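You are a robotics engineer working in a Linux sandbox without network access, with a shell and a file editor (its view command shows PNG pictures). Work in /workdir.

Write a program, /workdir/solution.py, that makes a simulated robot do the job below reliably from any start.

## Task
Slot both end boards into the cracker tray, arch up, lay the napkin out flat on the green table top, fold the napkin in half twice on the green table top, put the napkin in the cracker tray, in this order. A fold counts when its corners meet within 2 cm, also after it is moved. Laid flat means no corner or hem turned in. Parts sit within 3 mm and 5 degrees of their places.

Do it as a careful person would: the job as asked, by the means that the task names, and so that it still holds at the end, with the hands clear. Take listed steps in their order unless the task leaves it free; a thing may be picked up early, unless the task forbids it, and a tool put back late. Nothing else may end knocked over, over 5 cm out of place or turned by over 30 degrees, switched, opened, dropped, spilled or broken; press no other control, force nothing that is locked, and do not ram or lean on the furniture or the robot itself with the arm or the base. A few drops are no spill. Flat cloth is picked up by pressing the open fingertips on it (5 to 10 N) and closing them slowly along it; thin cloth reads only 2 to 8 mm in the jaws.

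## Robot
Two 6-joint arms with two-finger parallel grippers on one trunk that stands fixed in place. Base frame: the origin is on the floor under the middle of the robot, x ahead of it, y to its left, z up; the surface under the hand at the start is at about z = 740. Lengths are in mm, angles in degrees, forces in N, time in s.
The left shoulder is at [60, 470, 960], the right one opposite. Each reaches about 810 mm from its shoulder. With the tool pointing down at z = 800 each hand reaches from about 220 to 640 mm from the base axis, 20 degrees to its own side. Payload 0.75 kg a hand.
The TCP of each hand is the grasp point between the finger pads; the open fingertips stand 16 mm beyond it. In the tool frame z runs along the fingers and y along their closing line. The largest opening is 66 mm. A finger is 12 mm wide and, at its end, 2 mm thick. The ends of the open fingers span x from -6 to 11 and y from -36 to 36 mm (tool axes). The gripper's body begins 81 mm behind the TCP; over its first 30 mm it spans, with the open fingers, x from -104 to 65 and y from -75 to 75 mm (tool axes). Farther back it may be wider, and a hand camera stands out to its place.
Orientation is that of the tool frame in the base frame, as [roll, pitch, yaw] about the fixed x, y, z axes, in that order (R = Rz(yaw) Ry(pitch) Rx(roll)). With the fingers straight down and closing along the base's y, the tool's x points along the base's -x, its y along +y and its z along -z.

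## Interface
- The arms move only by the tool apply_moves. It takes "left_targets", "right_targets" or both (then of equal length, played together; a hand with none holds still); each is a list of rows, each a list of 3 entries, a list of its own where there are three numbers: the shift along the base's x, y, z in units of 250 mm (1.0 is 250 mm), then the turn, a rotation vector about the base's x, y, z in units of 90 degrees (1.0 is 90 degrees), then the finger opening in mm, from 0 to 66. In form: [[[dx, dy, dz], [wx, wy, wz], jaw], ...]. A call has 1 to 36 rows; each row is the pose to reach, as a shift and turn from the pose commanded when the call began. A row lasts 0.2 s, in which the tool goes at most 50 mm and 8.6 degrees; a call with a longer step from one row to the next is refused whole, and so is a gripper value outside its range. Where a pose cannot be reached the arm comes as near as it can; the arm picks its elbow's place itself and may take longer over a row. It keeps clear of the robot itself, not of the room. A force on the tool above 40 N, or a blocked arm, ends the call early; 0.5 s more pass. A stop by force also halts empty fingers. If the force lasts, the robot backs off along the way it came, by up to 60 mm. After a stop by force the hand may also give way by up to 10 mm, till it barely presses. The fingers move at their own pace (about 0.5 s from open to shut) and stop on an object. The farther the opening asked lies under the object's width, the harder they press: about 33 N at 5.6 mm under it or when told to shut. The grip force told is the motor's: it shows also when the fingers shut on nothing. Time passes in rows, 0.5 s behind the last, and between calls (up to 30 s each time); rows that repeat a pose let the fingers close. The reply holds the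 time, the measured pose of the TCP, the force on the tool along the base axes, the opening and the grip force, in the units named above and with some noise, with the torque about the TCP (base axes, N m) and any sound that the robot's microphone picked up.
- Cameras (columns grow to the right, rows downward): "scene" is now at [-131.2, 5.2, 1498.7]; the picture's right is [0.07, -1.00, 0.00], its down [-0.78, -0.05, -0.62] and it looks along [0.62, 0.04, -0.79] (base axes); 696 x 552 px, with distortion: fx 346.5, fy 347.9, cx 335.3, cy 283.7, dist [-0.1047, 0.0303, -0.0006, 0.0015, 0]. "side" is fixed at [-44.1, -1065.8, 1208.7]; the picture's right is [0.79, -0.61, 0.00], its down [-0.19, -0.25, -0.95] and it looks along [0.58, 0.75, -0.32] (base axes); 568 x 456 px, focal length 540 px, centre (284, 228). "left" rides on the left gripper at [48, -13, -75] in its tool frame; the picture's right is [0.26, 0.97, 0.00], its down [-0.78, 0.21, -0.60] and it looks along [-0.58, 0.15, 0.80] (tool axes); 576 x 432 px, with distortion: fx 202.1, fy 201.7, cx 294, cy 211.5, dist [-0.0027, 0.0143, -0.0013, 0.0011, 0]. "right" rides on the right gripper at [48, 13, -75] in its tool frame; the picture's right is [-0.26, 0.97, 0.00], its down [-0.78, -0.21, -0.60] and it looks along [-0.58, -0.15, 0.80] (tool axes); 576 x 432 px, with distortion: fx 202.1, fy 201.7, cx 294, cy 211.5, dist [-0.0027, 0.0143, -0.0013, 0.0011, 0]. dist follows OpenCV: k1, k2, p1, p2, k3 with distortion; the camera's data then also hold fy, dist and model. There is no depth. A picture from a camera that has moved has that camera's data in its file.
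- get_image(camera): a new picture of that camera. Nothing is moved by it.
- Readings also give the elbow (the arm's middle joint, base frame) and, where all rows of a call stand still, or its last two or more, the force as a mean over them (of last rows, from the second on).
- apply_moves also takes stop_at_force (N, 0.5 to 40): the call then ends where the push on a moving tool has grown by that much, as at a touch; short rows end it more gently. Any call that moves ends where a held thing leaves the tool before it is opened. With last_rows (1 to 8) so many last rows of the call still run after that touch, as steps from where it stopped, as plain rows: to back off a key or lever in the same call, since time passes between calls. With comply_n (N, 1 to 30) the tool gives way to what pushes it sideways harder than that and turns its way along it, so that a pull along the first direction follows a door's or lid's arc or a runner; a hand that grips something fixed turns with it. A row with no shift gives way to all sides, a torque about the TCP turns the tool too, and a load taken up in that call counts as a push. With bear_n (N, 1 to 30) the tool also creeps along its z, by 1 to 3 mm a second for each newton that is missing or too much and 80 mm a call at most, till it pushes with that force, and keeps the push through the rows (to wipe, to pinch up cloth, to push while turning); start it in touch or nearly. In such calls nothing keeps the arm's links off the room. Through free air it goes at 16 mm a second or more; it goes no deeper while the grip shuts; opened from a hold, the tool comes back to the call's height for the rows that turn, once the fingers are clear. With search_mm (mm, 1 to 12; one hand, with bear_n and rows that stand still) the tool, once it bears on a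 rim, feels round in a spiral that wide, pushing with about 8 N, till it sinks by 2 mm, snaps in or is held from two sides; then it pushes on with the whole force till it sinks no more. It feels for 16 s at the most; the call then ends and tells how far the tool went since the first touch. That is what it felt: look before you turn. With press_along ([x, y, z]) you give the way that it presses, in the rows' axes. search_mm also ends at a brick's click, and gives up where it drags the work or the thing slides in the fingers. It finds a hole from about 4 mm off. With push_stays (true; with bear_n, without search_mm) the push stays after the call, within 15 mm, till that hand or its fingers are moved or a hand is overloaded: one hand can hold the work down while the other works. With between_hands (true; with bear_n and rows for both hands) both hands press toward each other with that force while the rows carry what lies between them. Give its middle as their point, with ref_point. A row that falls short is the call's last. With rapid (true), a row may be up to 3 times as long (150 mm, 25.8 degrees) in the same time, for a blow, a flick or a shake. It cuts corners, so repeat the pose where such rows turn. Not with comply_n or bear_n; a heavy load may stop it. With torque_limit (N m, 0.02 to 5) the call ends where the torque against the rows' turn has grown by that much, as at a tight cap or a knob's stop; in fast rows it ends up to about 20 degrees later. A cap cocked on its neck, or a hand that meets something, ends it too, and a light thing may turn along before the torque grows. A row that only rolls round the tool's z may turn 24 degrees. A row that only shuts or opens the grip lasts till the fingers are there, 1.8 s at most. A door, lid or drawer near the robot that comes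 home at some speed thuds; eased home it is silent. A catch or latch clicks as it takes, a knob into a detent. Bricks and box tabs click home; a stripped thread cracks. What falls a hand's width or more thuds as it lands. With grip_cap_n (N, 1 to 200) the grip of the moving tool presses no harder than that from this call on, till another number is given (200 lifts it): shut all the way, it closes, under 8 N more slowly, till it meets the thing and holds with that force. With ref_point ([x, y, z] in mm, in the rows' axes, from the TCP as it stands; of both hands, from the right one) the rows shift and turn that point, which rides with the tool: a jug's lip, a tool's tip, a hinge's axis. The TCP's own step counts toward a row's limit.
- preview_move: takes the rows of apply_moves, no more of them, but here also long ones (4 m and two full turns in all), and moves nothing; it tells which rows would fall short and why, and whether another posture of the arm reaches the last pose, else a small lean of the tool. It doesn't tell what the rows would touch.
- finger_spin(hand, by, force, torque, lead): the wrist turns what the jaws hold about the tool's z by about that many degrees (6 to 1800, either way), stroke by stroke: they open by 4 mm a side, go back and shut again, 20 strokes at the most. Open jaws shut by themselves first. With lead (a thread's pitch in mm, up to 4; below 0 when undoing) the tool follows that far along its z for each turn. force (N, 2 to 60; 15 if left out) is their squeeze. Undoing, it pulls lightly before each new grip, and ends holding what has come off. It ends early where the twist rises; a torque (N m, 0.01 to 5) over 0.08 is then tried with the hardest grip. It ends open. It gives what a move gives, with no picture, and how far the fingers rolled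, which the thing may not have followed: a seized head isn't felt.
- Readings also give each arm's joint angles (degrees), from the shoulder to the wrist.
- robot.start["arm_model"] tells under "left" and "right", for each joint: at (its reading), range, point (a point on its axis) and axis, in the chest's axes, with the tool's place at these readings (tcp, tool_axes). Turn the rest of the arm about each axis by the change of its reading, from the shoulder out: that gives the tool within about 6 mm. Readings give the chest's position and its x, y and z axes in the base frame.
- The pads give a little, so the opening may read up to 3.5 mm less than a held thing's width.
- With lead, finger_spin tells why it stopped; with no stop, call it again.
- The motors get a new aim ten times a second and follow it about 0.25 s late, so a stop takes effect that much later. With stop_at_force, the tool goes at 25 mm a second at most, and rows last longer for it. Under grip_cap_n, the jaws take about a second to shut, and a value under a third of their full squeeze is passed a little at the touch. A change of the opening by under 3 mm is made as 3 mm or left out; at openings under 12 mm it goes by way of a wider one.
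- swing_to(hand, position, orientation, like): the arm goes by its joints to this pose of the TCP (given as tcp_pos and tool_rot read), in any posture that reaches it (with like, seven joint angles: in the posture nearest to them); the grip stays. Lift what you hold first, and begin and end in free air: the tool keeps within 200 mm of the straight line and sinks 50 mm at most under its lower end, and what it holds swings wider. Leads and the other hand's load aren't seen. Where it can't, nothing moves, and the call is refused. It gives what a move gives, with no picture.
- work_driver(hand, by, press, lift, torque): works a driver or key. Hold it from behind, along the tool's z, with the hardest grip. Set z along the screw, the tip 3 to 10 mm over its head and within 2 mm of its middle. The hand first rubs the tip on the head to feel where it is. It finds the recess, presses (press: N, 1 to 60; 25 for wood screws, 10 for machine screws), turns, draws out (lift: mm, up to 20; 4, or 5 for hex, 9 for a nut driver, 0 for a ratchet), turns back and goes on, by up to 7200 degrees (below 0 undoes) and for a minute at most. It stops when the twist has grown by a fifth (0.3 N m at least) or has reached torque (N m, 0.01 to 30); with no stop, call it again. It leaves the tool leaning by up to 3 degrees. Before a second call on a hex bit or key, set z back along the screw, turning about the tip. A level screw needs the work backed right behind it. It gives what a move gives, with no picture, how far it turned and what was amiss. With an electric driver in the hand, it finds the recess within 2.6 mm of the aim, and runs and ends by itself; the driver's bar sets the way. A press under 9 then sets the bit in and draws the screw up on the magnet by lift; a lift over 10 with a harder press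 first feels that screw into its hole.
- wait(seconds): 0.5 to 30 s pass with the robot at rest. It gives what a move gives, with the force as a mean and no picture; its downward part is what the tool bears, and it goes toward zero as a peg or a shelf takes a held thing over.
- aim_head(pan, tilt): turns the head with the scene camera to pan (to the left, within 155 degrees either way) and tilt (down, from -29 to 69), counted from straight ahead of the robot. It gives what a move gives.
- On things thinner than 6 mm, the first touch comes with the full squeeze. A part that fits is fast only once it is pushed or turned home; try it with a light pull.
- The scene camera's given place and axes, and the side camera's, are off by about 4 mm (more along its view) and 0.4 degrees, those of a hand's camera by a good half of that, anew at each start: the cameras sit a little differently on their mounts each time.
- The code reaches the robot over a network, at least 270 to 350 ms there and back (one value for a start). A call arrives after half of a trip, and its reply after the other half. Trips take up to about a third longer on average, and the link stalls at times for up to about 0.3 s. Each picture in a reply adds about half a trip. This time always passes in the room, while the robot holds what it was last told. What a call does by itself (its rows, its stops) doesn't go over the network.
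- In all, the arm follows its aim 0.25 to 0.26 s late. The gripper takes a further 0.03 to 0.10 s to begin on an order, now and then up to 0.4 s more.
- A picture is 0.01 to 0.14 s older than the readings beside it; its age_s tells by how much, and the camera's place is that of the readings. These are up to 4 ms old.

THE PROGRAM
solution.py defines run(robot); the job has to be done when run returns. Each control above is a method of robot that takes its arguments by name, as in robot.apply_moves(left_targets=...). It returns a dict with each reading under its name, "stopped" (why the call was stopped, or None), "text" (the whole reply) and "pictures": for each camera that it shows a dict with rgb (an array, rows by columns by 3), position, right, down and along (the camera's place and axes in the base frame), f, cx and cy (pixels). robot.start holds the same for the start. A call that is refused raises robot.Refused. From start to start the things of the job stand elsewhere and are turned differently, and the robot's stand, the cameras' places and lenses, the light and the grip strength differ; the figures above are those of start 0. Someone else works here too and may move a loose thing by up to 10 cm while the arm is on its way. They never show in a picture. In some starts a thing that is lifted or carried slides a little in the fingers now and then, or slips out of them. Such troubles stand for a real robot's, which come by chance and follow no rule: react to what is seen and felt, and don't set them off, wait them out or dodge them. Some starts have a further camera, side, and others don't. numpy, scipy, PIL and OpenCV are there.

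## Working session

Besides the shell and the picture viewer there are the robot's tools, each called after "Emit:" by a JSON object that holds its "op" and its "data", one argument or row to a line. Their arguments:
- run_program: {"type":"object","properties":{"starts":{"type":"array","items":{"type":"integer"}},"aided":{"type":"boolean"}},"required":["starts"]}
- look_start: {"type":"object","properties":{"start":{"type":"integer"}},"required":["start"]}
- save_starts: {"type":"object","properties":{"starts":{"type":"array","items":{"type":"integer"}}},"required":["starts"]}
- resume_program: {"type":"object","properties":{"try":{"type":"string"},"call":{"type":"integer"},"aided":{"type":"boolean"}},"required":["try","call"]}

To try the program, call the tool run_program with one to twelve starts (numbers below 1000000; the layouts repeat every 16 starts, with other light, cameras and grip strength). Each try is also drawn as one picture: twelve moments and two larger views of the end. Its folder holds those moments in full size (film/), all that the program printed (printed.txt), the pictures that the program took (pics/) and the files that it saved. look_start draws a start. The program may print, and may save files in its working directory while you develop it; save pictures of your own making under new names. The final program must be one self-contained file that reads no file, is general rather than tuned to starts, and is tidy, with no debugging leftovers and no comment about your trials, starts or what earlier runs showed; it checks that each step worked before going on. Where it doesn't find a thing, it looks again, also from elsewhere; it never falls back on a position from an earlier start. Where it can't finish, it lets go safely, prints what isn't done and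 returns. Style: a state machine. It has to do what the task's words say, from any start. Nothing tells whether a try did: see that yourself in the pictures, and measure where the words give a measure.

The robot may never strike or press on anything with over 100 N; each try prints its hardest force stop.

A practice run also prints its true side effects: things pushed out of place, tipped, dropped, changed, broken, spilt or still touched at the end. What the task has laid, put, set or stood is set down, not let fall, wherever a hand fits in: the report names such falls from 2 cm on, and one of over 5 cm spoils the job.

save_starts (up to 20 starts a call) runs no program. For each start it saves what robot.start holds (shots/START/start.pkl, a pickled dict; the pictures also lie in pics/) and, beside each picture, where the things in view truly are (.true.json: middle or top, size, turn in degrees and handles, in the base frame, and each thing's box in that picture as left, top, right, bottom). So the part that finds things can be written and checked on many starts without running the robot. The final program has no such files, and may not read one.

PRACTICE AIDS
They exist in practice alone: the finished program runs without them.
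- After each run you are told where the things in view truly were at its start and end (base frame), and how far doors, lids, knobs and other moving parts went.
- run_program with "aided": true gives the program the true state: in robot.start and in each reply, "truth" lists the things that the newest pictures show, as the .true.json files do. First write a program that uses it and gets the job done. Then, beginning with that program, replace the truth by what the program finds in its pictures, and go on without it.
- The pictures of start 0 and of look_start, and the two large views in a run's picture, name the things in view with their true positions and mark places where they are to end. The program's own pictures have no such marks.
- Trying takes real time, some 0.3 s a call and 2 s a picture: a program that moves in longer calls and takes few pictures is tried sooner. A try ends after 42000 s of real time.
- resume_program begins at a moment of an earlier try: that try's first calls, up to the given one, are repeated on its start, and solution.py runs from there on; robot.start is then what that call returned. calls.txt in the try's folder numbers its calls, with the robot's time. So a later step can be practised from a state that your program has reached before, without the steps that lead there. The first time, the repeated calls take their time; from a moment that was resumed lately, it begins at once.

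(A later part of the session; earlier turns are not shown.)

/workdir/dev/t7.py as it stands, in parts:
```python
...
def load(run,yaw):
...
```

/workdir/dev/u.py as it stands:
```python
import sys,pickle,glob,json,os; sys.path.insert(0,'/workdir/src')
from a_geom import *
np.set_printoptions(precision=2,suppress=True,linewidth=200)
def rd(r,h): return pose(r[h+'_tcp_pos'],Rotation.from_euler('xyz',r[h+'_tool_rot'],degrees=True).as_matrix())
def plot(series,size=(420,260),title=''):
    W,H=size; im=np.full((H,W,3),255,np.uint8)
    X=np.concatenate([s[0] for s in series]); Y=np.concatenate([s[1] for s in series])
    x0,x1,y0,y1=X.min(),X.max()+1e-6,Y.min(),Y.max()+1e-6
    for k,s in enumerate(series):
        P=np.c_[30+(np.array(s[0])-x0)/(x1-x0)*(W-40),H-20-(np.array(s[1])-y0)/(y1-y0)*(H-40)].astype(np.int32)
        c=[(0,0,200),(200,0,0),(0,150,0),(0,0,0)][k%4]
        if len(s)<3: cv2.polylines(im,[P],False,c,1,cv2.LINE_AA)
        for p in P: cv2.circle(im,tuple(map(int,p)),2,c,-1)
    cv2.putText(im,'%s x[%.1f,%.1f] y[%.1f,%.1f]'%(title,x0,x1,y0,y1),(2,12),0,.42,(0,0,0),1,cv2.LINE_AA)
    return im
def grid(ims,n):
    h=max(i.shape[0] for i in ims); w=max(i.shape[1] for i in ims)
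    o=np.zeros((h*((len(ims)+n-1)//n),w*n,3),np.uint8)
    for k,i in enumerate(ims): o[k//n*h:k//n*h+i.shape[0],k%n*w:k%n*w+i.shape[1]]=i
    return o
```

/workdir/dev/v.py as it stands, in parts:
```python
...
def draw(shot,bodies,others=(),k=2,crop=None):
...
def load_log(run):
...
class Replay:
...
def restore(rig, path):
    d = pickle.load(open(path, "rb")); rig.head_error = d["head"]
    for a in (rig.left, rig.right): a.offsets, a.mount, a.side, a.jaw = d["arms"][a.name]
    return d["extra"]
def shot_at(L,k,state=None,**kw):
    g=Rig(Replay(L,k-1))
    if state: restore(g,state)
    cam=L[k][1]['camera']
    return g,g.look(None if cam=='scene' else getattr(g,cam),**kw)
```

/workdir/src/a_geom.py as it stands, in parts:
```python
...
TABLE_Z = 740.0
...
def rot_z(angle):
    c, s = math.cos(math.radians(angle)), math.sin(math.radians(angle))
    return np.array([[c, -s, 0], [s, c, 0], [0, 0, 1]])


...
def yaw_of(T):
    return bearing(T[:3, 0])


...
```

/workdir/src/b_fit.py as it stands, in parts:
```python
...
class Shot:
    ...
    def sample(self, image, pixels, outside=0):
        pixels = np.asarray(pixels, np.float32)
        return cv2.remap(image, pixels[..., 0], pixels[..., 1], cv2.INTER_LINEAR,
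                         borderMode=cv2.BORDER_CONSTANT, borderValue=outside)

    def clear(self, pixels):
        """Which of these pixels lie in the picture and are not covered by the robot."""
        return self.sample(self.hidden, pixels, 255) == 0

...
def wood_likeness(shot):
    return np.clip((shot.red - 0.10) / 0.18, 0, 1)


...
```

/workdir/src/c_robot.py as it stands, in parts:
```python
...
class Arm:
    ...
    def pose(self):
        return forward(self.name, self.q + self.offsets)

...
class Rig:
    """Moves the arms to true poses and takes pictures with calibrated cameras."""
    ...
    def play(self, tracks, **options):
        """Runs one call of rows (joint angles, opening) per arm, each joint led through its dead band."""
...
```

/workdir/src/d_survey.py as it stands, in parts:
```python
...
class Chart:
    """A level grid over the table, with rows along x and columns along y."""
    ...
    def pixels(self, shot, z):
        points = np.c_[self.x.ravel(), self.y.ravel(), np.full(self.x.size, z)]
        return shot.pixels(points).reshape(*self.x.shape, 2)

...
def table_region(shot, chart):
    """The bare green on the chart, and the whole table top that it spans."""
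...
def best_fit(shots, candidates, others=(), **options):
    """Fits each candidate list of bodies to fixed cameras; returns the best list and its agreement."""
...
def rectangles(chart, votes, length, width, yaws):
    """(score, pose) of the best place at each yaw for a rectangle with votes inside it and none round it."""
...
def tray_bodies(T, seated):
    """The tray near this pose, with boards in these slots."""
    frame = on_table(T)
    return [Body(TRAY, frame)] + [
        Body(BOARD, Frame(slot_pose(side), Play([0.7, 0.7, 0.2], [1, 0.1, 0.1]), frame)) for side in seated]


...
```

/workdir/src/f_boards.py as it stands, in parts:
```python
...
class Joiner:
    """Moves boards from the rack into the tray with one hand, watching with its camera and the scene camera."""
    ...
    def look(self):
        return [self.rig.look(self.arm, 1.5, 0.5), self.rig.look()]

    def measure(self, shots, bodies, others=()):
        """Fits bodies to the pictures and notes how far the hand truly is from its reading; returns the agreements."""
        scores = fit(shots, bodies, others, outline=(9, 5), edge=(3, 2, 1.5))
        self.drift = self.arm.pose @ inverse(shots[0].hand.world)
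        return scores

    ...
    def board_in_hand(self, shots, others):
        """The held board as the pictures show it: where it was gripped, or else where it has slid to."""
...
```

Emit:
{"op": "run_program", "data": {
  "starts": [16,17,18,20,21,22,24,26,28,29,30,31],
  "aided": true
}}

```text
start 16: the program ran to its end; ended at 119 s after 63 calls; force stops 0; side effects: none; picture: runs/018_start16/film.png
truly, at the start (base frame, mm): cracker tray middle [418.0, -350.0, 761.0], turned -8.0 degrees; end board middle [612.0, -293.0, 775.0], turned -100.0 degrees; end board middle [655.0, -301.0, 775.0], turned -100.0 degrees; napkin middle [425.0, 376.0, 759.0], its own corners [[376.0, 390.0, 740.0], [350.0, 308.0, 741.0], [526.0, 376.0, 741.0], [437.0, 501.0, 741.0]], 28% lying open; green table top top [595.0, 40.0, 740.0], turned -90.0 degrees; cracker tray top [418.0, -350.0, 748.0], turned -8.0 degrees; pineapple pulp bundle middle [365.0, -740.0, 763.0], turned -90.0 degrees; small saucer middle [365.0, -740.0, 748.0], turned -90.0 degrees; juice glass middle [345.0, -855.0, 765.0], turned -90.0 degrees; wooden piston middle [400.0, -635.0, 763.0], turned -90.0 degrees; perforated sleeve middle [535.0, -665.0, 775.0], turned -90.0 degrees; juice pan middle [519.0, -815.0, 753.0], turned -90.0 degrees; press frame middle [472.0, -1040.0, 858.0], turned -90.0 degrees
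truly, at the end (base frame, mm): cracker tray middle [416.0, -350.0, 761.0], turned -9.0 degrees; end board middle [399.0, -464.0, 777.0], turned -8.0 degrees; end board middle [433.0, -235.0, 777.0], turned -9.0 degrees; napkin middle [425.0, 376.0, 759.0], its own corners [[376.0, 390.0, 740.0], [350.0, 308.0, 741.0], [526.0, 376.0, 741.0], [437.0, 501.0, 741.0]], 28% lying open; green table top top [595.0, 40.0, 740.0], turned -90.0 degrees; cracker tray top [416.0, -350.0, 748.0], turned -9.0 degrees; wooden piston middle [400.0, -635.0, 763.0], turned -90.0 degrees; pineapple pulp bundle middle [365.0, -740.0, 763.0], turned -90.0 degrees; small saucer middle [365.0, -740.0, 748.0], turned -90.0 degrees; perforated sleeve middle [535.0, -665.0, 775.0], turned -90.0 degrees
[1, -1] {}
calls 63 sim 118 real 324

start 17: the program ran to its end; ended at 158 s after 72 calls; force stops 0; side effects: none; picture: runs/018_start17/film.png
truly, at the start (base frame, mm): cracker tray middle [449.0, -191.0, 761.0], turned -166.0 degrees; end board middle [701.0, -272.0, 775.0], turned -118.0 degrees; end board middle [740.0, -292.0, 775.0], turned -118.0 degrees; napkin middle [422.0, 370.0, 758.0], its own corners [[381.0, 408.0, 741.0], [324.0, 338.0, 741.0], [523.0, 322.0, 741.0], [490.0, 478.0, 741.0]], 28% lying open; green table top top [645.0, 40.0, 740.0], turned -90.0 degrees; cracker tray top [449.0, -191.0, 748.0], turned -166.0 degrees; pineapple pulp bundle middle [415.0, -740.0, 763.0], turned -90.0 degrees; small saucer middle [415.0, -740.0, 748.0], turned -90.0 degrees; wooden piston middle [450.0, -635.0, 763.0], turned -90.0 degrees; juice glass middle [395.0, -855.0, 765.0], turned -90.0 degrees; perforated sleeve middle [585.0, -665.0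, 775.0], turned -90.0 degrees; juice pan middle [569.0, -815.0, 753.0], turned -90.0 degrees; leaflet middle [785.0, 128.0, 873.0], turned -72.0 degrees
truly, at the end (base frame, mm): cracker tray middle [453.0, -192.0, 761.0], turned -167.0 degrees; end board middle [425.0, -79.0, 777.0], turned -166.0 degrees; end board middle [480.0, -304.0, 777.0], turned -167.0 degrees; napkin middle [422.0, 370.0, 758.0], its own corners [[381.0, 408.0, 741.0], [324.0, 338.0, 741.0], [523.0, 322.0, 741.0], [490.0, 478.0, 741.0]], 28% lying open; green table top top [645.0, 40.0, 740.0], turned -90.0 degrees; cracker tray top [453.0, -192.0, 748.0], turned -167.0 degrees; wooden piston middle [450.0, -635.0, 763.0], turned -90.0 degrees; pineapple pulp bundle middle [415.0, -740.0, 763.0], turned -90.0 degrees; small saucer middle [415.0, -740.0, 748.0], turned -90.0 degrees
[1, -1] {}
calls 72 sim 158 real 423

start 18: the program ran to its end; ended at 142 s after 78 calls; force stops 0; side effects: none; picture: runs/018_start18/film.png
truly, at the start (base frame, mm): cracker tray middle [420.0, -344.0, 761.0], turned 176.0 degrees; end board middle [635.0, -310.0, 775.0], turned -120.0 degrees; end board middle [673.0, -332.0, 775.0], turned -120.0 degrees; napkin middle [454.0, 333.0, 758.0], its own corners [[426.0, 385.0, 741.0], [341.0, 343.0, 741.0], [533.0, 252.0, 741.0], [528.0, 413.0, 743.0]], 29% lying open; green table top top [595.0, 40.0, 740.0], turned -90.0 degrees; cracker tray top [420.0, -344.0, 748.0], turned 176.0 degrees; pineapple pulp bundle middle [365.0, -740.0, 763.0], turned -90.0 degrees; small saucer middle [365.0, -740.0, 748.0], turned -90.0 degrees; juice glass middle [345.0, -855.0, 765.0], turned -90.0 degrees; wooden piston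 middle [400.0, -635.0, 763.0], turned -90.0 degrees; perforated sleeve middle [535.0, -665.0, 775.0], turned -90.0 degrees; juice pan middle [519.0, -815.0, 753.0], turned -90.0 degrees; leaflet middle [723.0, 115.0, 873.0], turned -78.0 degrees; press frame middle [472.0, -1040.0, 858.0], turned -90.0 degrees
truly, at the end (base frame, mm): cracker tray middle [415.0, -343.0, 761.0], turned 175.0 degrees; end board middle [406.0, -458.0, 777.0], turned -5.0 degrees; end board middle [425.0, -227.0, 777.0], turned -5.0 degrees; napkin middle [454.0, 333.0, 758.0], its own corners [[426.0, 385.0, 741.0], [341.0, 343.0, 741.0], [533.0, 252.0, 741.0], [528.0, 413.0, 743.0]], 29% lying open; green table top top [595.0, 40.0, 740.0], turned -90.0 degrees; cracker tray top [415.0, -343.0, 748.0], turned 175.0 degrees; wooden piston middle [400.0, -635.0, 763.0], turned -90.0 degrees; pineapple pulp bundle middle [365.0, -740.0, 763.0], turned -90.0 degrees; small saucer middle [365.0, -740.0, 748.0], turned -90.0 degrees; perforated sleeve middle [535.0, -665.0, 775.0], turned -90.0 degrees
seat_board: the board did not go into its slot
[1, -1] {'seat_board': 1}
calls 78 sim 142 real 381

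start 20: the program ran to its end; ended at 121 s after 63 calls; force stops 0; side effects: none; picture: runs/018_start20/film.png
truly, at the start (base frame, mm): cracker tray middle [351.0, -256.0, 761.0], turned -87.0 degrees; end board middle [565.0, -134.0, 775.0], turned -111.0 degrees; end board middle [606.0, -149.0, 775.0], turned -111.0 degrees; napkin middle [397.0, 352.0, 759.0], its own corners [[378.0, 427.0, 741.0], [302.0, 354.0, 741.0], [480.0, 277.0, 741.0], [510.0, 408.0, 741.0]], 26% lying open; green table top top [545.0, 90.0, 740.0], turned -90.0 degrees; cracker tray top [351.0, -256.0, 748.0], turned -87.0 degrees; pineapple pulp bundle middle [315.0, -690.0, 763.0], turned -90.0 degrees; small saucer middle [315.0, -690.0, 748.0], turned -90.0 degrees; wooden piston middle [350.0, -585.0, 763.0], turned -90.0 degrees; perforated sleeve middle [485.0, -615.0, 775.0], turned -90.0 degrees; juice glass middle [295.0, -805.0, 765.0], turned -90.0 degrees; juice pan middle [469.0, -765.0, 753.0], turned -90.0 degrees; press frame middle [422.0, -990.0, 858.0], turned -90.0 degrees
truly, at the end (base frame, mm): cracker tray middle [350.0, -254.0, 761.0], turned -87.0 degrees; end board middle [234.0, -261.0, 777.0], turned -87.0 degrees; end board middle [466.0, -248.0, 777.0], turned -87.0 degrees; napkin middle [397.0, 352.0, 759.0], its own corners [[378.0, 427.0, 741.0], [302.0, 354.0, 741.0], [480.0, 277.0, 741.0], [510.0, 408.0, 741.0]], 26% lying open; green table top top [545.0, 90.0, 740.0], turned -90.0 degrees; cracker tray top [350.0, -254.0, 748.0], turned -87.0 degrees; wooden piston middle [350.0, -585.0, 763.0], turned -90.0 degrees; pineapple pulp bundle middle [315.0, -690.0, 763.0], turned -90.0 degrees; small saucer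 middle [315.0, -690.0, 748.0], turned -90.0 degrees; perforated sleeve middle [485.0, -615.0, 775.0], turned -90.0 degrees; juice glass middle [295.0, -805.0, 765.0], turned -90.0 degrees
[1, -1] {}
calls 63 sim 120 real 344

start 21: the program ran to its end; ended at 137 s after 75 calls; force stops 0; side effects: none; picture: runs/018_start21/film.png
truly, at the start (base frame, mm): cracker tray middle [412.0, -325.0, 761.0], turned -97.0 degrees; end board middle [634.0, -233.0, 775.0], turned -101.0 degrees; end board middle [677.0, -241.0, 775.0], turned -101.0 degrees; napkin middle [461.0, 363.0, 758.0], its own corners [[439.0, 424.0, 741.0], [358.0, 369.0, 744.0], [551.0, 301.0, 741.0], [537.0, 446.0, 741.0]], 24% lying open; green table top top [595.0, 40.0, 740.0], turned -90.0 degrees; cracker tray top [412.0, -325.0, 748.0], turned -97.0 degrees; pineapple pulp bundle middle [365.0, -740.0, 763.0], turned -90.0 degrees; small saucer middle [365.0, -740.0, 748.0], turned -90.0 degrees; wooden piston middle [400.0, -635.0, 763.0], turned -90.0 degrees; juice glass middle [345.0, -855.0, 765.0], turned -90.0 degrees; perforated sleeve middle [535.0, -665.0, 775.0], turned -90.0 degrees; juice pan middle [519.0, -815.0, 753.0], turned -90.0 degrees
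truly, at the end (base frame, mm): cracker tray middle [411.0, -321.0, 761.0], turned -97.0 degrees; end board middle [296.0, -306.0, 777.0], turned -97.0 degrees; end board middle [526.0, -335.0, 777.0], turned -98.0 degrees; napkin middle [461.0, 363.0, 758.0], its own corners [[439.0, 424.0, 741.0], [358.0, 369.0, 744.0], [551.0, 301.0, 741.0], [537.0, 446.0, 741.0]], 24% lying open; green table top top [595.0, 40.0, 740.0], turned -90.0 degrees; cracker tray top [411.0, -321.0, 748.0], turned -97.0 degrees; wooden piston middle [400.0, -635.0, 763.0], turned -90.0 degrees; pineapple pulp bundle middle [365.0, -740.0, 763.0], turned -90.0 degrees; small saucer middle [365.0, -740.0, 748.0], turned -90.0 degrees; perforated sleeve middle [535.0, -665.0, 775.0], turned -90.0 degrees
seat_board: the tray is not where it was
seat_board: the tray is not where it was
[1, -1] {'seat_board': 2}
calls 75 sim 136 real 381

start 22: the program ran to its end; ended at 14 s after 11 calls; force stops 0; side effects: none; picture: runs/018_start22/film.png
truly, at the start (base frame, mm): cracker tray middle [352.0, -332.0, 761.0], turned -84.0 degrees; end board middle [595.0, -253.0, 775.0], turned -81.0 degrees; end board middle [638.0, -246.0, 775.0], turned -81.0 degrees; napkin middle [344.0, 309.0, 760.0], its own corners [[311.0, 363.0, 741.0], [245.0, 282.0, 742.0], [453.0, 275.0, 741.0], [368.0, 401.0, 743.0]], 25% lying open; green table top top [545.0, 90.0, 740.0], turned -90.0 degrees; cracker tray top [352.0, -332.0, 748.0], turned -84.0 degrees; pineapple pulp bundle middle [315.0, -690.0, 763.0], turned -90.0 degrees; small saucer middle [315.0, -690.0, 748.0], turned -90.0 degrees; juice glass middle [295.0, -805.0, 765.0], turned -90.0 degrees; wooden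 piston middle [350.0, -585.0, 763.0], turned -90.0 degrees; perforated sleeve middle [485.0, -615.0, 775.0], turned -90.0 degrees; juice pan middle [469.0, -765.0, 753.0], turned -90.0 degrees; press frame middle [422.0, -990.0, 858.0], turned -90.0 degrees; leaflet middle [694.0, 172.0, 873.0], turned -100.0 degrees
truly, at the end (base frame, mm): cracker tray middle [352.0, -332.0, 761.0], turned -84.0 degrees; end board middle [595.0, -253.0, 775.0], turned -81.0 degrees; end board middle [638.0, -246.0, 775.0], turned -81.0 degrees; napkin middle [344.0, 309.0, 760.0], its own corners [[311.0, 363.0, 741.0], [245.0, 282.0, 742.0], [453.0, 275.0, 741.0], [368.0, 401.0, 743.0]], 25% lying open; green table top top [545.0, 90.0, 740.0], turned -90.0 degrees; cracker tray top [352.0, -332.0, 748.0], turned -84.0 degrees; wooden piston middle [350.0, -585.0, 763.0], turned -90.0 degrees; pineapple pulp bundle middle [315.0, -690.0, 763.0], turned -90.0 degrees; small saucer middle [315.0, -690.0, 748.0], turned -90.0 degrees; perforated sleeve middle [485.0, -615.0, 775.0], turned -90.0 degrees; juice glass middle [295.0, -805.0, 765.0], turned -90.0 degrees
orient: the tray is not to be seen
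orient: the tray is not to be seen
orient: the tray is not to be seen
orient: the tray is not to be seen
orient: the tray is not to be seen
[] {'orient': 5}
calls 11 sim 14 real 41

start 24: the program ran to its end; ended at 82 s after 46 calls; force stops 0; side effects: tray end0 is still touched; picture: runs/018_start24/film.png
truly, at the start (base frame, mm): cracker tray middle [374.0, -252.0, 761.0], turned -87.0 degrees; end board middle [619.0, -223.0, 775.0], turned -91.0 degrees; end board middle [663.0, -223.0, 775.0], turned -91.0 degrees; napkin middle [383.0, 425.0, 758.0], its own corners [[342.0, 457.0, 741.0], [292.0, 379.0, 748.0], [485.0, 420.0, 741.0], [444.0, 556.0, 741.0]], 27% lying open; green table top top [545.0, 90.0, 740.0], turned -90.0 degrees; cracker tray top [374.0, -252.0, 748.0], turned -87.0 degrees; pineapple pulp bundle middle [315.0, -690.0, 763.0], turned -90.0 degrees; small saucer middle [315.0, -690.0, 748.0], turned -90.0 degrees; juice glass middle [295.0, -805.0, 765.0], turned -90.0 degrees; wooden piston middle [350.0, -585.0, 763.0], turned -90.0 degrees; perforated sleeve middle [485.0, -615.0, 775.0], turned -90.0 degrees; juice pan middle [469.0, -765.0, 753.0], turned -90.0 degrees; press frame middle [422.0, -990.0, 858.0], turned -90.0 degrees; leaflet middle [739.0, 182.0, 873.0], turned -85.0 degrees
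truly, at the end (base frame, mm): cracker tray middle [374.0, -252.0, 761.0], turned -87.0 degrees; end board middle [258.0, -256.0, 833.0], turned -86.0 degrees; end board middle [645.0, -223.0, 775.0], turned -97.0 degrees; napkin middle [383.0, 425.0, 758.0], its own corners [[342.0, 457.0, 741.0], [292.0, 379.0, 748.0], [485.0, 420.0, 741.0], [444.0, 556.0, 741.0]], 27% lying open; green table top top [545.0, 90.0, 740.0], turned -90.0 degrees; cracker tray top [374.0, -252.0, 748.0], turned -87.0 degrees; wooden piston middle [350.0, -585.0, 763.0], turned -90.0 degrees; board rack middle [623.0, -220.0, 749.0], turned -97.0 degrees; perforated sleeve middle [485.0, -615.0, 775.0], turned -90.0 degrees; pineapple pulp bundle middle [315.0, -690.0, 763.0], turned -90.0 degrees; small saucer middle [315.0, -690.0, 748.0], turned -90.0 degrees
seat_board: the tray is not where it was
seat_board: the tray is not where it was
seat_board: the tray is not where it was
seat_board: the tray is not where it was
seat_board: the tray is not where it was
[] {'seat_board': 5}
calls 46 sim 81 real 251

start 26: the program ran to its end; ended at 129 s after 63 calls; force stops 0; side effects: none; picture: runs/018_start26/film.png
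truly, at the start (base frame, mm): cracker tray middle [358.0, -330.0, 761.0], turned -94.0 degrees; end board middle [549.0, -142.0, 775.0], turned -101.0 degrees; end board middle [592.0, -151.0, 775.0], turned -101.0 degrees; napkin middle [368.0, 307.0, 759.0], its own corners [[337.0, 347.0, 741.0], [260.0, 296.0, 741.0], [458.0, 227.0, 741.0], [481.0, 399.0, 762.0]], 30% lying open; green table top top [545.0, 40.0, 740.0], turned -90.0 degrees; cracker tray top [358.0, -330.0, 748.0], turned -94.0 degrees; pineapple pulp bundle middle [315.0, -740.0, 763.0], turned -90.0 degrees; small saucer middle [315.0, -740.0, 748.0], turned -90.0 degrees; wooden piston middle [350.0, -635.0, 763.0], turned -90.0 degrees; perforated sleeve middle [485.0, -665.0, 775.0], turned -90.0 degrees; juice glass middle [295.0, -855.0, 765.0], turned -90.0 degrees; juice pan middle [469.0, -815.0, 753.0], turned -90.0 degrees; press frame middle [422.0, -1040.0, 858.0], turned -90.0 degrees; leaflet middle [734.0, 78.0, 873.0], turned -91.0 degrees
truly, at the end (base frame, mm): cracker tray middle [358.0, -328.0, 761.0], turned -94.0 degrees; end board middle [242.0, -321.0, 777.0], turned -94.0 degrees; end board middle [474.0, -337.0, 777.0], turned -94.0 degrees; napkin middle [368.0, 307.0, 759.0], its own corners [[337.0, 347.0, 741.0], [260.0, 296.0, 741.0], [458.0, 227.0, 741.0], [481.0, 399.0, 762.0]], 30% lying open; green table top top [545.0, 40.0, 740.0], turned -90.0 degrees; cracker tray top [358.0, -328.0, 748.0], turned -94.0 degrees; wooden piston middle [350.0, -635.0, 763.0], turned -90.0 degrees; pineapple pulp bundle middle [315.0, -740.0, 763.0], turned -90.0 degrees; perforated sleeve middle [485.0, -665.0, 775.0], turned -90.0 degrees; small saucer middle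 [315.0, -740.0, 748.0], turned -90.0 degrees
[1, -1] {}
calls 63 sim 128 real 353

start 28: the program ran to its end; ended at 119 s after 63 calls; force stops 0; side effects: none; picture: runs/018_start28/film.png
truly, at the start (base frame, mm): cracker tray middle [409.0, -300.0, 761.0], turned -98.0 degrees; end board middle [644.0, -271.0, 775.0], turned -124.0 degrees; end board middle [681.0, -296.0, 775.0], turned -124.0 degrees; napkin middle [437.0, 291.0, 757.0], its own corners [[389.0, 340.0, 740.0], [327.0, 268.0, 742.0], [538.0, 235.0, 741.0], [494.0, 418.0, 741.0]], 33% lying open; green table top top [595.0, 40.0, 740.0], turned -90.0 degrees; cracker tray top [409.0, -300.0, 748.0], turned -98.0 degrees; pineapple pulp bundle middle [365.0, -740.0, 763.0], turned -90.0 degrees; small saucer middle [365.0, -740.0, 748.0], turned -90.0 degrees; wooden piston middle [400.0, -635.0, 763.0], turned -90.0 degrees; juice glass middle [345.0, -855.0, 765.0], turned -90.0 degrees; perforated sleeve middle [535.0, -665.0, 775.0], turned -90.0 degrees; juice pan middle [519.0, -815.0, 753.0], turned -90.0 degrees; press frame middle [472.0, -1040.0, 858.0], turned -90.0 degrees; leaflet middle [761.0, 108.0, 873.0], turned -102.0 degrees
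truly, at the end (base frame, mm): cracker tray middle [409.0, -298.0, 761.0], turned -98.0 degrees; end board middle [295.0, -281.0, 777.0], turned -98.0 degrees; end board middle [524.0, -316.0, 777.0], turned -98.0 degrees; napkin middle [437.0, 291.0, 757.0], its own corners [[389.0, 340.0, 740.0], [327.0, 268.0, 742.0], [538.0, 235.0, 741.0], [494.0, 418.0, 741.0]], 33% lying open; green table top top [595.0, 40.0, 740.0], turned -90.0 degrees; cracker tray top [409.0, -298.0, 748.0], turned -98.0 degrees; wooden piston middle [400.0, -635.0, 763.0], turned -90.0 degrees; pineapple pulp bundle middle [365.0, -740.0, 763.0], turned -90.0 degrees; small saucer middle [365.0, -740.0, 748.0], turned -90.0 degrees; perforated sleeve middle [535.0, -665.0, 775.0], turned -90.0 degrees
[1, -1] {}
calls 63 sim 118 real 312

start 29: the program ran to its end; ended at 97 s after 58 calls; force stops 0; side effects: tray end0 is still touched; picture: runs/018_start29/film.png
truly, at the start (base frame, mm): cracker tray middle [363.0, -240.0, 761.0], turned -93.0 degrees; end board middle [573.0, -130.0, 775.0], turned -118.0 degrees; end board middle [612.0, -151.0, 775.0], turned -118.0 degrees; napkin middle [368.0, 427.0, 761.0], its own corners [[323.0, 470.0, 741.0], [273.0, 386.0, 748.0], [477.0, 423.0, 741.0], [433.0, 533.0, 741.0]], 24% lying open; green table top top [545.0, 90.0, 740.0], turned -90.0 degrees; cracker tray top [363.0, -240.0, 748.0], turned -93.0 degrees; pineapple pulp bundle middle [315.0, -690.0, 763.0], turned -90.0 degrees; small saucer middle [315.0, -690.0, 748.0], turned -90.0 degrees; wooden piston middle [350.0, -585.0, 763.0], turned -90.0 degrees; perforated sleeve middle [485.0, -615.0, 775.0], turned -90.0 degrees; juice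 glass middle [295.0, -805.0, 765.0], turned -90.0 degrees; juice pan middle [469.0, -765.0, 753.0], turned -90.0 degrees; press frame middle [422.0, -990.0, 858.0], turned -90.0 degrees
truly, at the end (base frame, mm): cracker tray middle [357.0, -235.0, 761.0], turned -95.0 degrees; end board middle [240.0, -232.0, 828.0], turned -95.0 degrees; end board middle [612.0, -151.0, 775.0], turned -118.0 degrees; napkin middle [368.0, 427.0, 761.0], its own corners [[323.0, 470.0, 741.0], [273.0, 386.0, 748.0], [477.0, 423.0, 741.0], [433.0, 533.0, 741.0]], 24% lying open; green table top top [545.0, 90.0, 740.0], turned -90.0 degrees; cracker tray top [357.0, -235.0, 748.0], turned -95.0 degrees; wooden piston middle [350.0, -585.0, 763.0], turned -90.0 degrees; board rack middle [592.0, -141.0, 749.0], turned -118.0 degrees
seat_board: the tray is not where it was
seat_board: the tray is not where it was
seat_board: the tray is not where it was
seat_board: the board has turned too far in the fingers
seat_board: the slot is out of reach
[] {'seat_board': 5}
calls 58 sim 95 real 295

start 30: the program ran to its end; ended at 124 s after 64 calls; force stops 0; side effects: none; picture: runs/018_start30/film.png
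truly, at the start (base frame, mm): cracker tray middle [420.0, -298.0, 761.0], turned -83.0 degrees; end board middle [648.0, -266.0, 775.0], turned -74.0 degrees; end board middle [690.0, -254.0, 775.0], turned -74.0 degrees; napkin middle [459.0, 288.0, 760.0], its own corners [[442.0, 351.0, 741.0], [354.0, 302.0, 744.0], [549.0, 203.0, 741.0], [567.0, 363.0, 741.0]], 26% lying open; green table top top [595.0, 40.0, 740.0], turned -90.0 degrees; cracker tray top [420.0, -298.0, 748.0], turned -83.0 degrees; pineapple pulp bundle middle [365.0, -740.0, 763.0], turned -90.0 degrees; small saucer middle [365.0, -740.0, 748.0], turned -90.0 degrees; wooden piston middle [400.0, -635.0, 763.0], turned -90.0 degrees; juice glass middle [345.0, -855.0, 765.0], turned -90.0 degrees; perforated sleeve middle [535.0, -665.0, 775.0], turned -90.0 degrees; juice pan middle [519.0, -815.0, 753.0], turned -90.0 degrees; press frame middle [472.0, -1040.0, 858.0], turned -90.0 degrees
truly, at the end (base frame, mm): cracker tray middle [419.0, -296.0, 761.0], turned -83.0 degrees; end board middle [304.0, -310.0, 777.0], turned -83.0 degrees; end board middle [534.0, -282.0, 777.0], turned -83.0 degrees; napkin middle [459.0, 288.0, 760.0], its own corners [[442.0, 351.0, 741.0], [354.0, 302.0, 744.0], [549.0, 203.0, 741.0], [567.0, 363.0, 741.0]], 26% lying open; green table top top [595.0, 40.0, 740.0], turned -90.0 degrees; cracker tray top [419.0, -296.0, 748.0], turned -83.0 degrees; wooden piston middle [400.0, -635.0, 763.0], turned -90.0 degrees; pineapple pulp bundle middle [365.0, -740.0, 763.0], turned -90.0 degrees; small saucer middle [365.0, -740.0, 748.0], turned -90.0 degrees; perforated sleeve middle [535.0, -665.0, 775.0], turned -90.0 degrees
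[1, -1] {}
calls 64 sim 124 real 340

start 31: the program ran to its end; ended at 129 s after 70 calls; force stops 0; side effects: none; picture: runs/018_start31/film.png
truly, at the start (base frame, mm): cracker tray middle [360.0, -174.0, 761.0], turned -93.0 degrees; end board middle [586.0, -141.0, 775.0], turned -76.0 degrees; end board middle [628.0, -130.0, 775.0], turned -76.0 degrees; napkin middle [422.0, 405.0, 757.0], its own corners [[385.0, 452.0, 741.0], [315.0, 373.0, 741.0], [524.0, 367.0, 741.0], [532.0, 508.0, 745.0]], 30% lying open; green table top top [545.0, 90.0, 740.0], turned -90.0 degrees; cracker tray top [360.0, -174.0, 748.0], turned -93.0 degrees; pineapple pulp bundle middle [315.0, -690.0, 763.0], turned -90.0 degrees; small saucer middle [315.0, -690.0, 748.0], turned -90.0 degrees; wooden piston middle [350.0, -585.0, 763.0], turned -90.0 degrees; perforated sleeve middle [485.0, -615.0, 775.0], turned -90.0 degrees; juice glass middle [295.0, -805.0, 765.0], turned -90.0 degrees; juice pan middle [469.0, -765.0, 753.0], turned -90.0 degrees; press frame middle [422.0, -990.0, 858.0], turned -90.0 degrees
truly, at the end (base frame, mm): cracker tray middle [360.0, -172.0, 761.0], turned -93.0 degrees; end board middle [245.0, -165.0, 777.0], turned -93.0 degrees; end board middle [477.0, -178.0, 777.0], turned -93.0 degrees; napkin middle [422.0, 405.0, 757.0], its own corners [[385.0, 452.0, 741.0], [315.0, 373.0, 741.0], [524.0, 367.0, 741.0], [532.0, 508.0, 745.0]], 30% lying open; green table top top [545.0, 90.0, 740.0], turned -90.0 degrees; cracker tray top [360.0, -172.0, 748.0], turned -93.0 degrees; wooden piston middle [350.0, -585.0, 763.0], turned -90.0 degrees; pineapple pulp bundle middle [315.0, -690.0, 763.0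], turned -90.0 degrees; small saucer middle [315.0, -690.0, 748.0], turned -90.0 degrees; perforated sleeve middle [485.0, -615.0, 775.0], turned -90.0 degrees; juice glass middle [295.0, -805.0, 765.0], turned -90.0 degrees
seat_board: the tray is not where it was
[1, -1] {'seat_board': 1}
calls 70 sim 129 real 346
```

```bash
cd /workdir; for s in 21 24 29 31 18; do echo "## $s"; grep -h "watch\|calib\|SETBACK in seat \|go err.*F.*[12][0-9]\.[0-9]\] gap" runs/018_start$s/dev.txt | cut -c1-175 | sed 's/\[(.crack.*//' | head -12; done; cd dev; cat > t26.py <<'E'
from v import *
ims=[]
for run,k in [x.split('@') for x in sys.argv[1:]]:
    L=load_log(run); d=glob.glob(f'/workdir/runs/{run}*')[0]; k=int(k)
    st=max((int(re.findall(r'state_(\d+)',f)[0]),f) for f in glob.glob(d+'/state_*') if int(re.findall(r'state_(\d+)',f)[0])<k)[1]; S=pickle.load(open(st,'rb'))
    g=Rig(Replay(L,k-1)); restore(g,st); J=Joiner(g,g.right); J.grip=S['grip']
    shots=J.look(); tray=tray_bodies(S['tray'],S['vars']['seated']); b=J.board_in_hand(shots,tray); print(J.measure(shots,tray+[b]),shots[0].hand.play.change,tray[0].frame.play.change)
    ims+=[cv2.resize(draw(shots[0],tray+[b])[:700],None,fx=.6,fy=.6,interpolation=cv2.INTER_AREA),draw(shots[1],tray+[b],k=3,crop=15)]
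cv2.imwrite('/workdir/v/a.png',grid(ims,2))
E
sed -i '1s/.*/from u import *\nimport re/' v.py
```

```text
## 21
[16 t36 r104] calib 7 [ 412.3 -325.3  740. ] 83.29897282817771 [ 0.1  0.1 -0.  -0.3  0.2  2.1] [ 1.  -0.1  0.  -2.4 -0.3  5.2] 
[20 t45 r131] watch [[64.0, 87.0, 75.0], [82.0, 77.0, 55.0]] drift [ 0.1 -0.2 -0.6] [-0.2 -0.2  0.1]
[28 t60 r172] watch [[33.0, 73.0], [61.0, 85.0]] drift [ 0.3  0.  -0. ] [-0.  -0.3  0.1]
[28 t60 r172] SETBACK in seat the tray is not where it was
[32 t64 r188] watch [[33.0, 74.0], [63.0, 83.0]] drift [ 0.1 -0.1 -0.2] [ 0.  -0.2  0.1]
[32 t64 r188] SETBACK in seat the tray is not where it was
[36 t68 r203] watch [[75.0, 79.0], [63.0, 88.0]] drift [ 0.3 -0.2 -0.3] [-0.  -0.3  0.4]
[44 t80 r243] watch [[77.0, 82.0], [67.0, 85.0]] drift [-0.4  0.4  0.7] [-0.2 -0.1 -0.1]
[51 t97 r286] watch [[99.0, 93.0], [98.0, 65.0]] drift [ 0.2 -0.3 -0.6] [-0.2 -0.2  0. ]
[61 t112 r321] watch [[92.0, 96.0, 89.0], [72.0, 93.0, 69.0]] drift [-0.3  0.1 -0.2] [-0.3  0.1 -0.1]
[64 t115 r331] watch [[90.0, 88.0, 87.0], [73.0, 93.0, 76.0]] drift [-0.5  0.1 -0.3] [-0.2  0.2 -0.1]
[71 t126 r363] watch [[70.0, 35.0, 83.0], [68.0, 91.0, 55.0]] drift [-0.6 -0.   0.6] [-0.   0.1 -0. ]
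## 24
[16 t36 r103] calib 7 [ 380.4 -251.2  740. ] 93.45317694094615 [ 0.8 -0.1  0.1 -1.7 -1.4  1.5] [-0.5 -0.1 -0.2  1.7 -1.3  2.8] 
[20 t45 r131] watch [[71.0, 89.0, 79.0], [82.0, 93.0, 64.0]] drift [ 0.1  0.1 -1.3] [-0.2 -0.2  0. ]
[30 t63 r186] watch [[0.0, 95.0], [76.0, 85.0]] drift [-0.   0.  -0.1] [-0.  -0.3  0. ]
[30 t63 r186] SETBACK in seat the tray is not where it was
[34 t68 r202] watch [[8.0, 93.0], [76.0, 88.0]] drift [ 0.  -0.  -0.1] [ 0.  -0.3  0. ]
[34 t68 r202] SETBACK in seat the tray is not where it was
[38 t72 r218] watch [[25.0, 91.0], [81.0, 90.0]] drift [ 0.1 -0.1  0.1] [-0.  -0.3 -0. ]
[38 t72 r218] SETBACK in seat the tray is not where it was
[42 t76 r237] watch [[0.0, 94.0], [77.0, 88.0]] drift [ 0.  -0.1  0.1] [-0.1 -0.3 -0. ]
[42 t76 r237] SETBACK in seat the tray is not where it was
[46 t81 r251] watch [[8.0, 91.0], [79.0, 88.0]] drift [ 0.  -0.2  0.1] [ 0.  -0.3  0. ]
[46 t81 r251] SETBACK in seat the tray is not where it was
## 29
[16 t35 r104] calib 7 [ 357.7 -248.   740. ] 86.1557954421162 [ 0.4 -0.3 -0.1 -4.2 -0.7 -2.5] [ 1.9  0.1 -0.3 -7.2  2.1 -2.8] 
[20 t45 r131] watch [[56.0, 87.0, 71.0], [80.0, 93.0, 80.0]] drift [ 0.  -0.5  0.4] [-0.2 -0.2 -0.2]
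[29 t59 r173] watch [[64.0, 87.0], [66.0, 96.0]] drift [ 0.  -0.2 -0.6] [-0.  -0.5 -0.1]
[37 t71 r212] watch [[8.0, 74.0], [67.0, 95.0]] drift [-0.  -0.6 -0.1] [-0.1 -0.4  0.1]
[37 t71 r212] SETBACK in seat the tray is not where it was
[41 t75 r228] watch [[0.0, 83.0], [68.0, 91.0]] drift [ 0.1 -0.6 -0.3] [-0.2 -0.5  0. ]
[41 t75 r228] SETBACK in seat the tray is not where it was
[45 t79 r243] watch [[56.0, 86.0], [67.0, 97.0]] drift [ 0.3 -0.5 -0.2] [-0.1 -0.5  0. ]
[53 t91 r278] watch [[8.0, 83.0], [71.0, 95.0]] drift [-0.1 -0.7 -0.1] [-0.1 -0.3  0.1]
[53 t91 r278] SETBACK in seat the tray is not where it was
[57 t95 r292] watch [[42.0, 87.0], [70.0, 97.0]] drift [ 0.2 -0.8 -0.5] [-0.2 -0.5 -0. ]
[57 t95 r292] SETBACK in seat the board has turned too far in the fingers
## 31
[16 t36 r101] calib 7 [ 365.2 -172.4  740. ] 87.27962207623649 [ 0.6 -0.8  0.6 -1.5 -1.2 -1.4] [ 0.1 -0.1  0.   0.5 -1.7  0.5] 
[20 t45 r126] watch [[89.0, 96.0, 92.0], [86.0, 80.0, 87.0]] drift [ 0.2 -0.1 -0.8] [ 0.1 -0.4  0.1]
[30 t61 r174] watch [[8.0, 83.0], [90.0, 95.0]] drift [-0.3  0.1 -0.3] [ 0.  -0.5  0.1]
[30 t61 r174] SETBACK in seat the tray is not where it was
[34 t65 r188] watch [[42.0, 90.0], [90.0, 96.0]] drift [-0.5  0.1 -0. ] [-0.  -0.5  0.1]
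[41 t76 r222] watch [[64.0, 88.0], [95.0, 94.0]] drift [-0.4  0.4 -0.1] [-0.1 -0.6 -0.1]
[48 t93 r257] watch [[88.0, 97.0], [100.0, 72.0]] drift [ 0.3 -0.1 -1.1] [-0.1 -0.4 -0. ]
[58 t106 r290] watch [[97.0, 93.0, 89.0], [96.0, 95.0, 92.0]] drift [-0.   0.1 -0.7] [-0.2  0.1 -0. ]
[66 t118 r326] watch [[85.0, 97.0, 88.0], [95.0, 95.0, 90.0]] drift [-0.4  0.6 -0.1] [-0.3 -0.3  0.1]
## 18
[16 t35 r102] calib 7 [ 421.8 -339.5  740. ] 176.9250823183114 [-0.7  0.3 -0.3  4.2  2.6  1.8] [ 1.6 -0.1 -0.4 -2.  -0.5 -2.6] 
[20 t45 r129] watch [[70.0, 88.0, 60.0], [71.0, 91.0, 67.0]] drift [ 0.2 -0.6  0.5] [-0.1 -0.2 -0.1]
[29 t61 r176] watch [[67.0, 91.0], [89.0, 91.0]] drift [-0.2 -0.1 -0.3] [-0.4  0.1 -0.3]
[34 t71 r202] go err [0.9 0.1 2. ] [-0.   0.1  0.1] F [-8.1 -0.6 11.2] gap 9.2
[36 t74 r214] SETBACK in seat the board did not go into its slot
[40 t77 r227] watch [[64.0, 89.0], [88.0, 63.0]] drift [ 0.  -0.3 -0.6] [-0.3  0.  -0.1]
[43 t80 r236] watch [[65.0, 94.0], [90.0, 91.0]] drift [-0.1 -0.  -0.1] [-0.4  0.1 -0.4]
[51 t91 r266] watch [[84.0, 92.0], [91.0, 77.0]] drift [-0.6  0.3 -0.3] [-0.1  0.  -0.2]
[58 t106 r298] watch [[84.0, 89.0], [99.0, 65.0]] drift [ 0.1 -0.9 -0.8] [-0.3 -0.1 -0. ]
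[66 t121 r334] watch [[92.0, 92.0, 78.0], [88.0, 86.0, 89.0]] drift [ 0.8 -0.  -1.4] [-0.1  0.2 -0.4]
[74 t133 r364] watch [[91.0, 97.0, 67.0], [91.0, 89.0, 88.0]] drift [ 0.2  0.2 -0.8] [ 0.  -0.  -0.2]
```

```bash
cd /workdir/dev; python3 t26.py 018_start24@29 018_start29@36; sed -n '/seat_board/,$p' ../runs/018_start29/dev.txt | cut -c1-260 | sed -n 2,12p; cp ../v/a.png ../v/b.png; cat > t27.py <<'E'
from v import *
L=load_log('018_start22'); g,sh=shot_at(L,3); print(sh.table_rgb)
cv2.imwrite('/workdir/v/c.png',grid([sh.rgb[100:400,:,::-1].astype(np.uint8),cv2.cvtColor((255*wood_likeness(sh)[100:400]).astype(np.uint8),8)],2))
E
python3 t27.py
```

```text
[[0.   0.95]
 [0.76 0.85]] [-0.03 -0.04  0.14 -0.28 -0.05 -0.15] [ 0.06  0.05 -0.    0.    0.   -0.02]
[[0.08 0.75]
 [0.67 0.95]] [-0.67 -0.03 -0.12 -0.24 -0.03 -0.18] [-0.05 -0.04 -0.    0.    0.    0.09]
[27 t59 r167] travel err (array([0.4, 0.7, 0.6]), np.float64(0.3))
[29 t59 r173] watch [[64.0, 87.0], [66.0, 96.0]] drift [ 0.  -0.2 -0.6] [-0.  -0.5 -0.1]
[29 t59 r173]    fit [([358.4, -247.7, 740.0], 86.2), ([243.2, -240.6, 801.9], -93.9)] [array([-0.4,  0.1,  0.7, -0.1, -0.1,  0. ])] true [('crack', [363.0, -240.0, 761.0], -93.0, 0), ('end b', [246.0, -235.0, 832.0], -94.0, 1), ('end b', [612.0, -151.0, 775.0
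[30 t62 r177] go err [-0.1 -0.2 -0.1] [-0.2  0.5  0.4] F [-1.8 -3.1 -1.8] gap 9.2
[33 t67 r193] go err [-0.1  1.5 -0.3] [ 0.5 -0.   0.1] F [0.2 1.2 2.6] gap 9.2
[34 t69 r198] go err [ 0.  -0.4 -0.1] [-0.1 -0.2 -0.1] F [-0.4  1.5  0.8] gap 9.2
[37 t71 r212] watch [[8.0, 74.0], [67.0, 95.0]] drift [-0.  -0.6 -0.1] [-0.1 -0.4  0.1]
[37 t71 r212]    fit [([357.8, -248.1, 740.0], 86.3), ([241.8, -237.3, 747.2], -93.4)] [array([-0.3,  0.1,  1. , -0.1, -0.2,  0. ])] true [('crack', [363.0, -241.0, 761.0], -93.0, 0), ('end b', [247.0, -234.0, 777.0], -93.0, 0), ('end b', [612.0, -151.0, 775.0
[37 t71 r212] SETBACK in seat the tray is not where it was
[37 t71 r212] SETBACK in seat_board the tray is not where it was
[37 t71 r212] ===== seat_board
[129.61 147.21 118.23]
```

View /workdir/v/b.png

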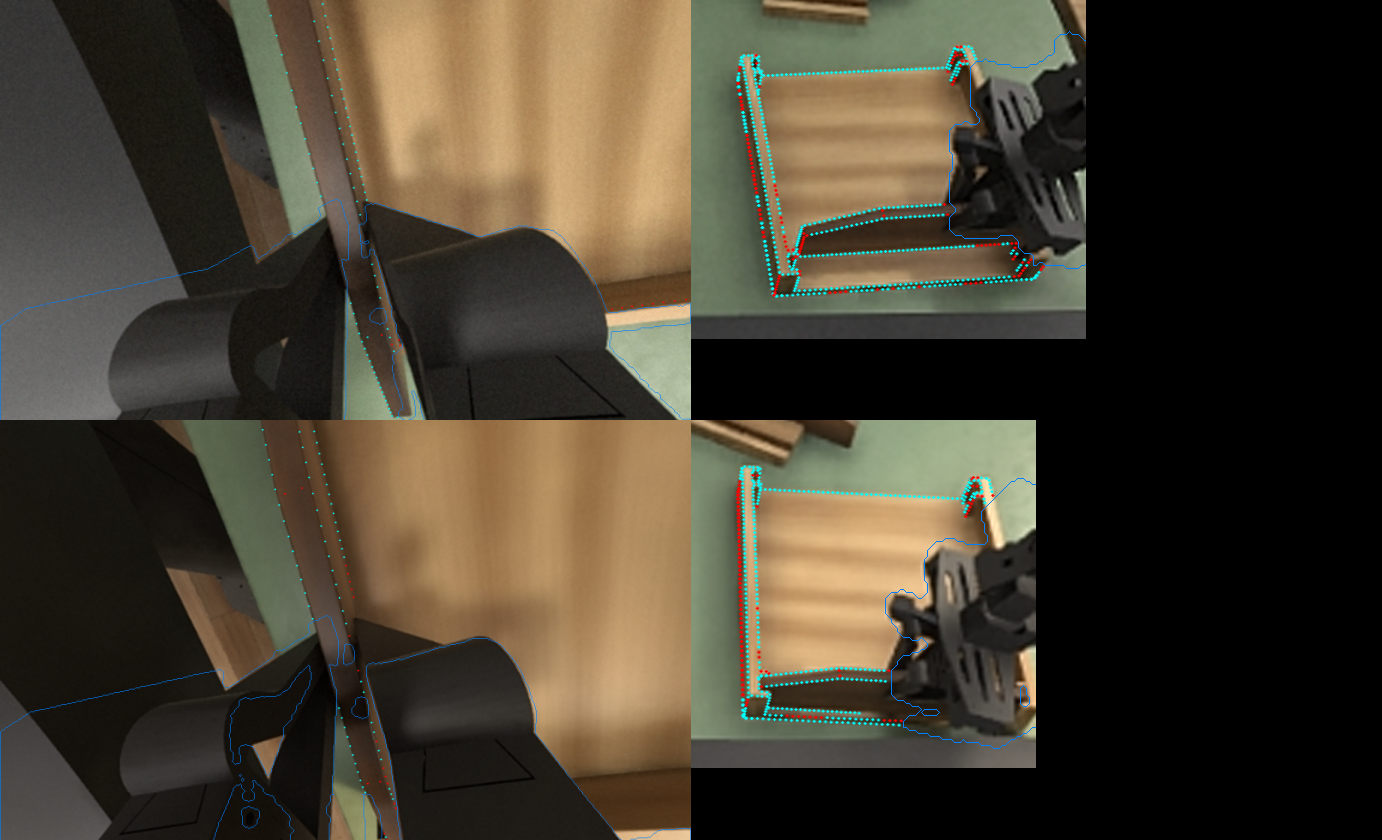

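View /workdir/v/c.png

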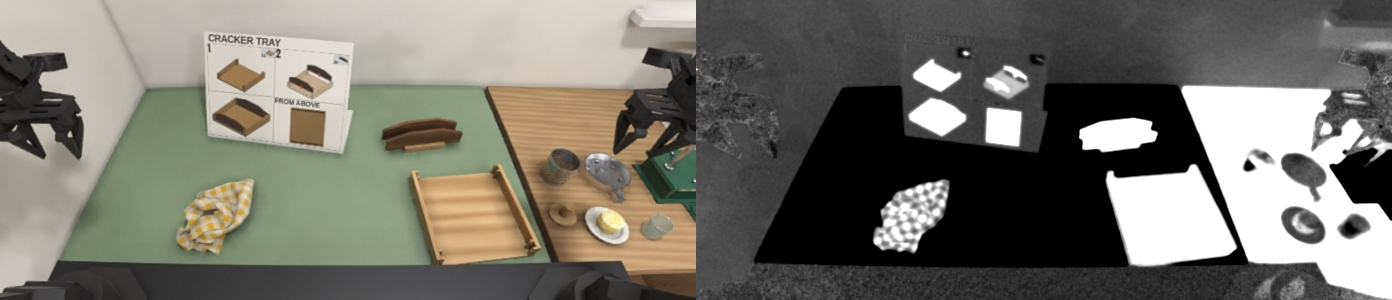

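```bash
cd /workdir/dev; cat > t27.py <<'E'
from v import *
L=load_log('018_start22'); g,sh=shot_at(L,3); chart=Chart(cell=5.0); gr,tb=table_region(sh,chart)
table = ndimage.binary_dilation(tb, iterations=2); pixels = chart.pixels(sh, TABLE_Z + 20)
votes = np.where(sh.clear(pixels), (sh.sample(wood_likeness(sh), pixels) - 0.5) * table, 0)
for s,T in rectangles(chart, votes, 254, 254, range(0, 90, 5))[:3]: print(s,T[:2,3],yaw_of(T),[best_fit([sh],[tray_bodies(T@pose(rotation=rot_z(q)),())],outline=(10, 6, 3), edge=(2, 1.5))[1] for q in (0,90)])
cv2.imwrite('/workdir/v/c.png',cv2.resize(grid([cv2.cvtColor(i.astype(np.uint8)[::-1,::-1],8) for i in (gr*128+tb*127,votes*255+128)],2),None,fx=1.5,fy=1.5))
E
python3 t27.py
```

```text
1178.9722 [ 355. -340.] 5.0 [np.float64(0.41290913185822176), np.float64(0.3839197869452035)]
1133.3871 [ 355. -340.] 0.0 [np.float64(0.42283508806047604), np.float64(0.3804257086454456)]
1116.8766 [ 360. -335.] 85.0 [np.float64(0.3793383685106355), np.float64(0.4201000431807208)]
```

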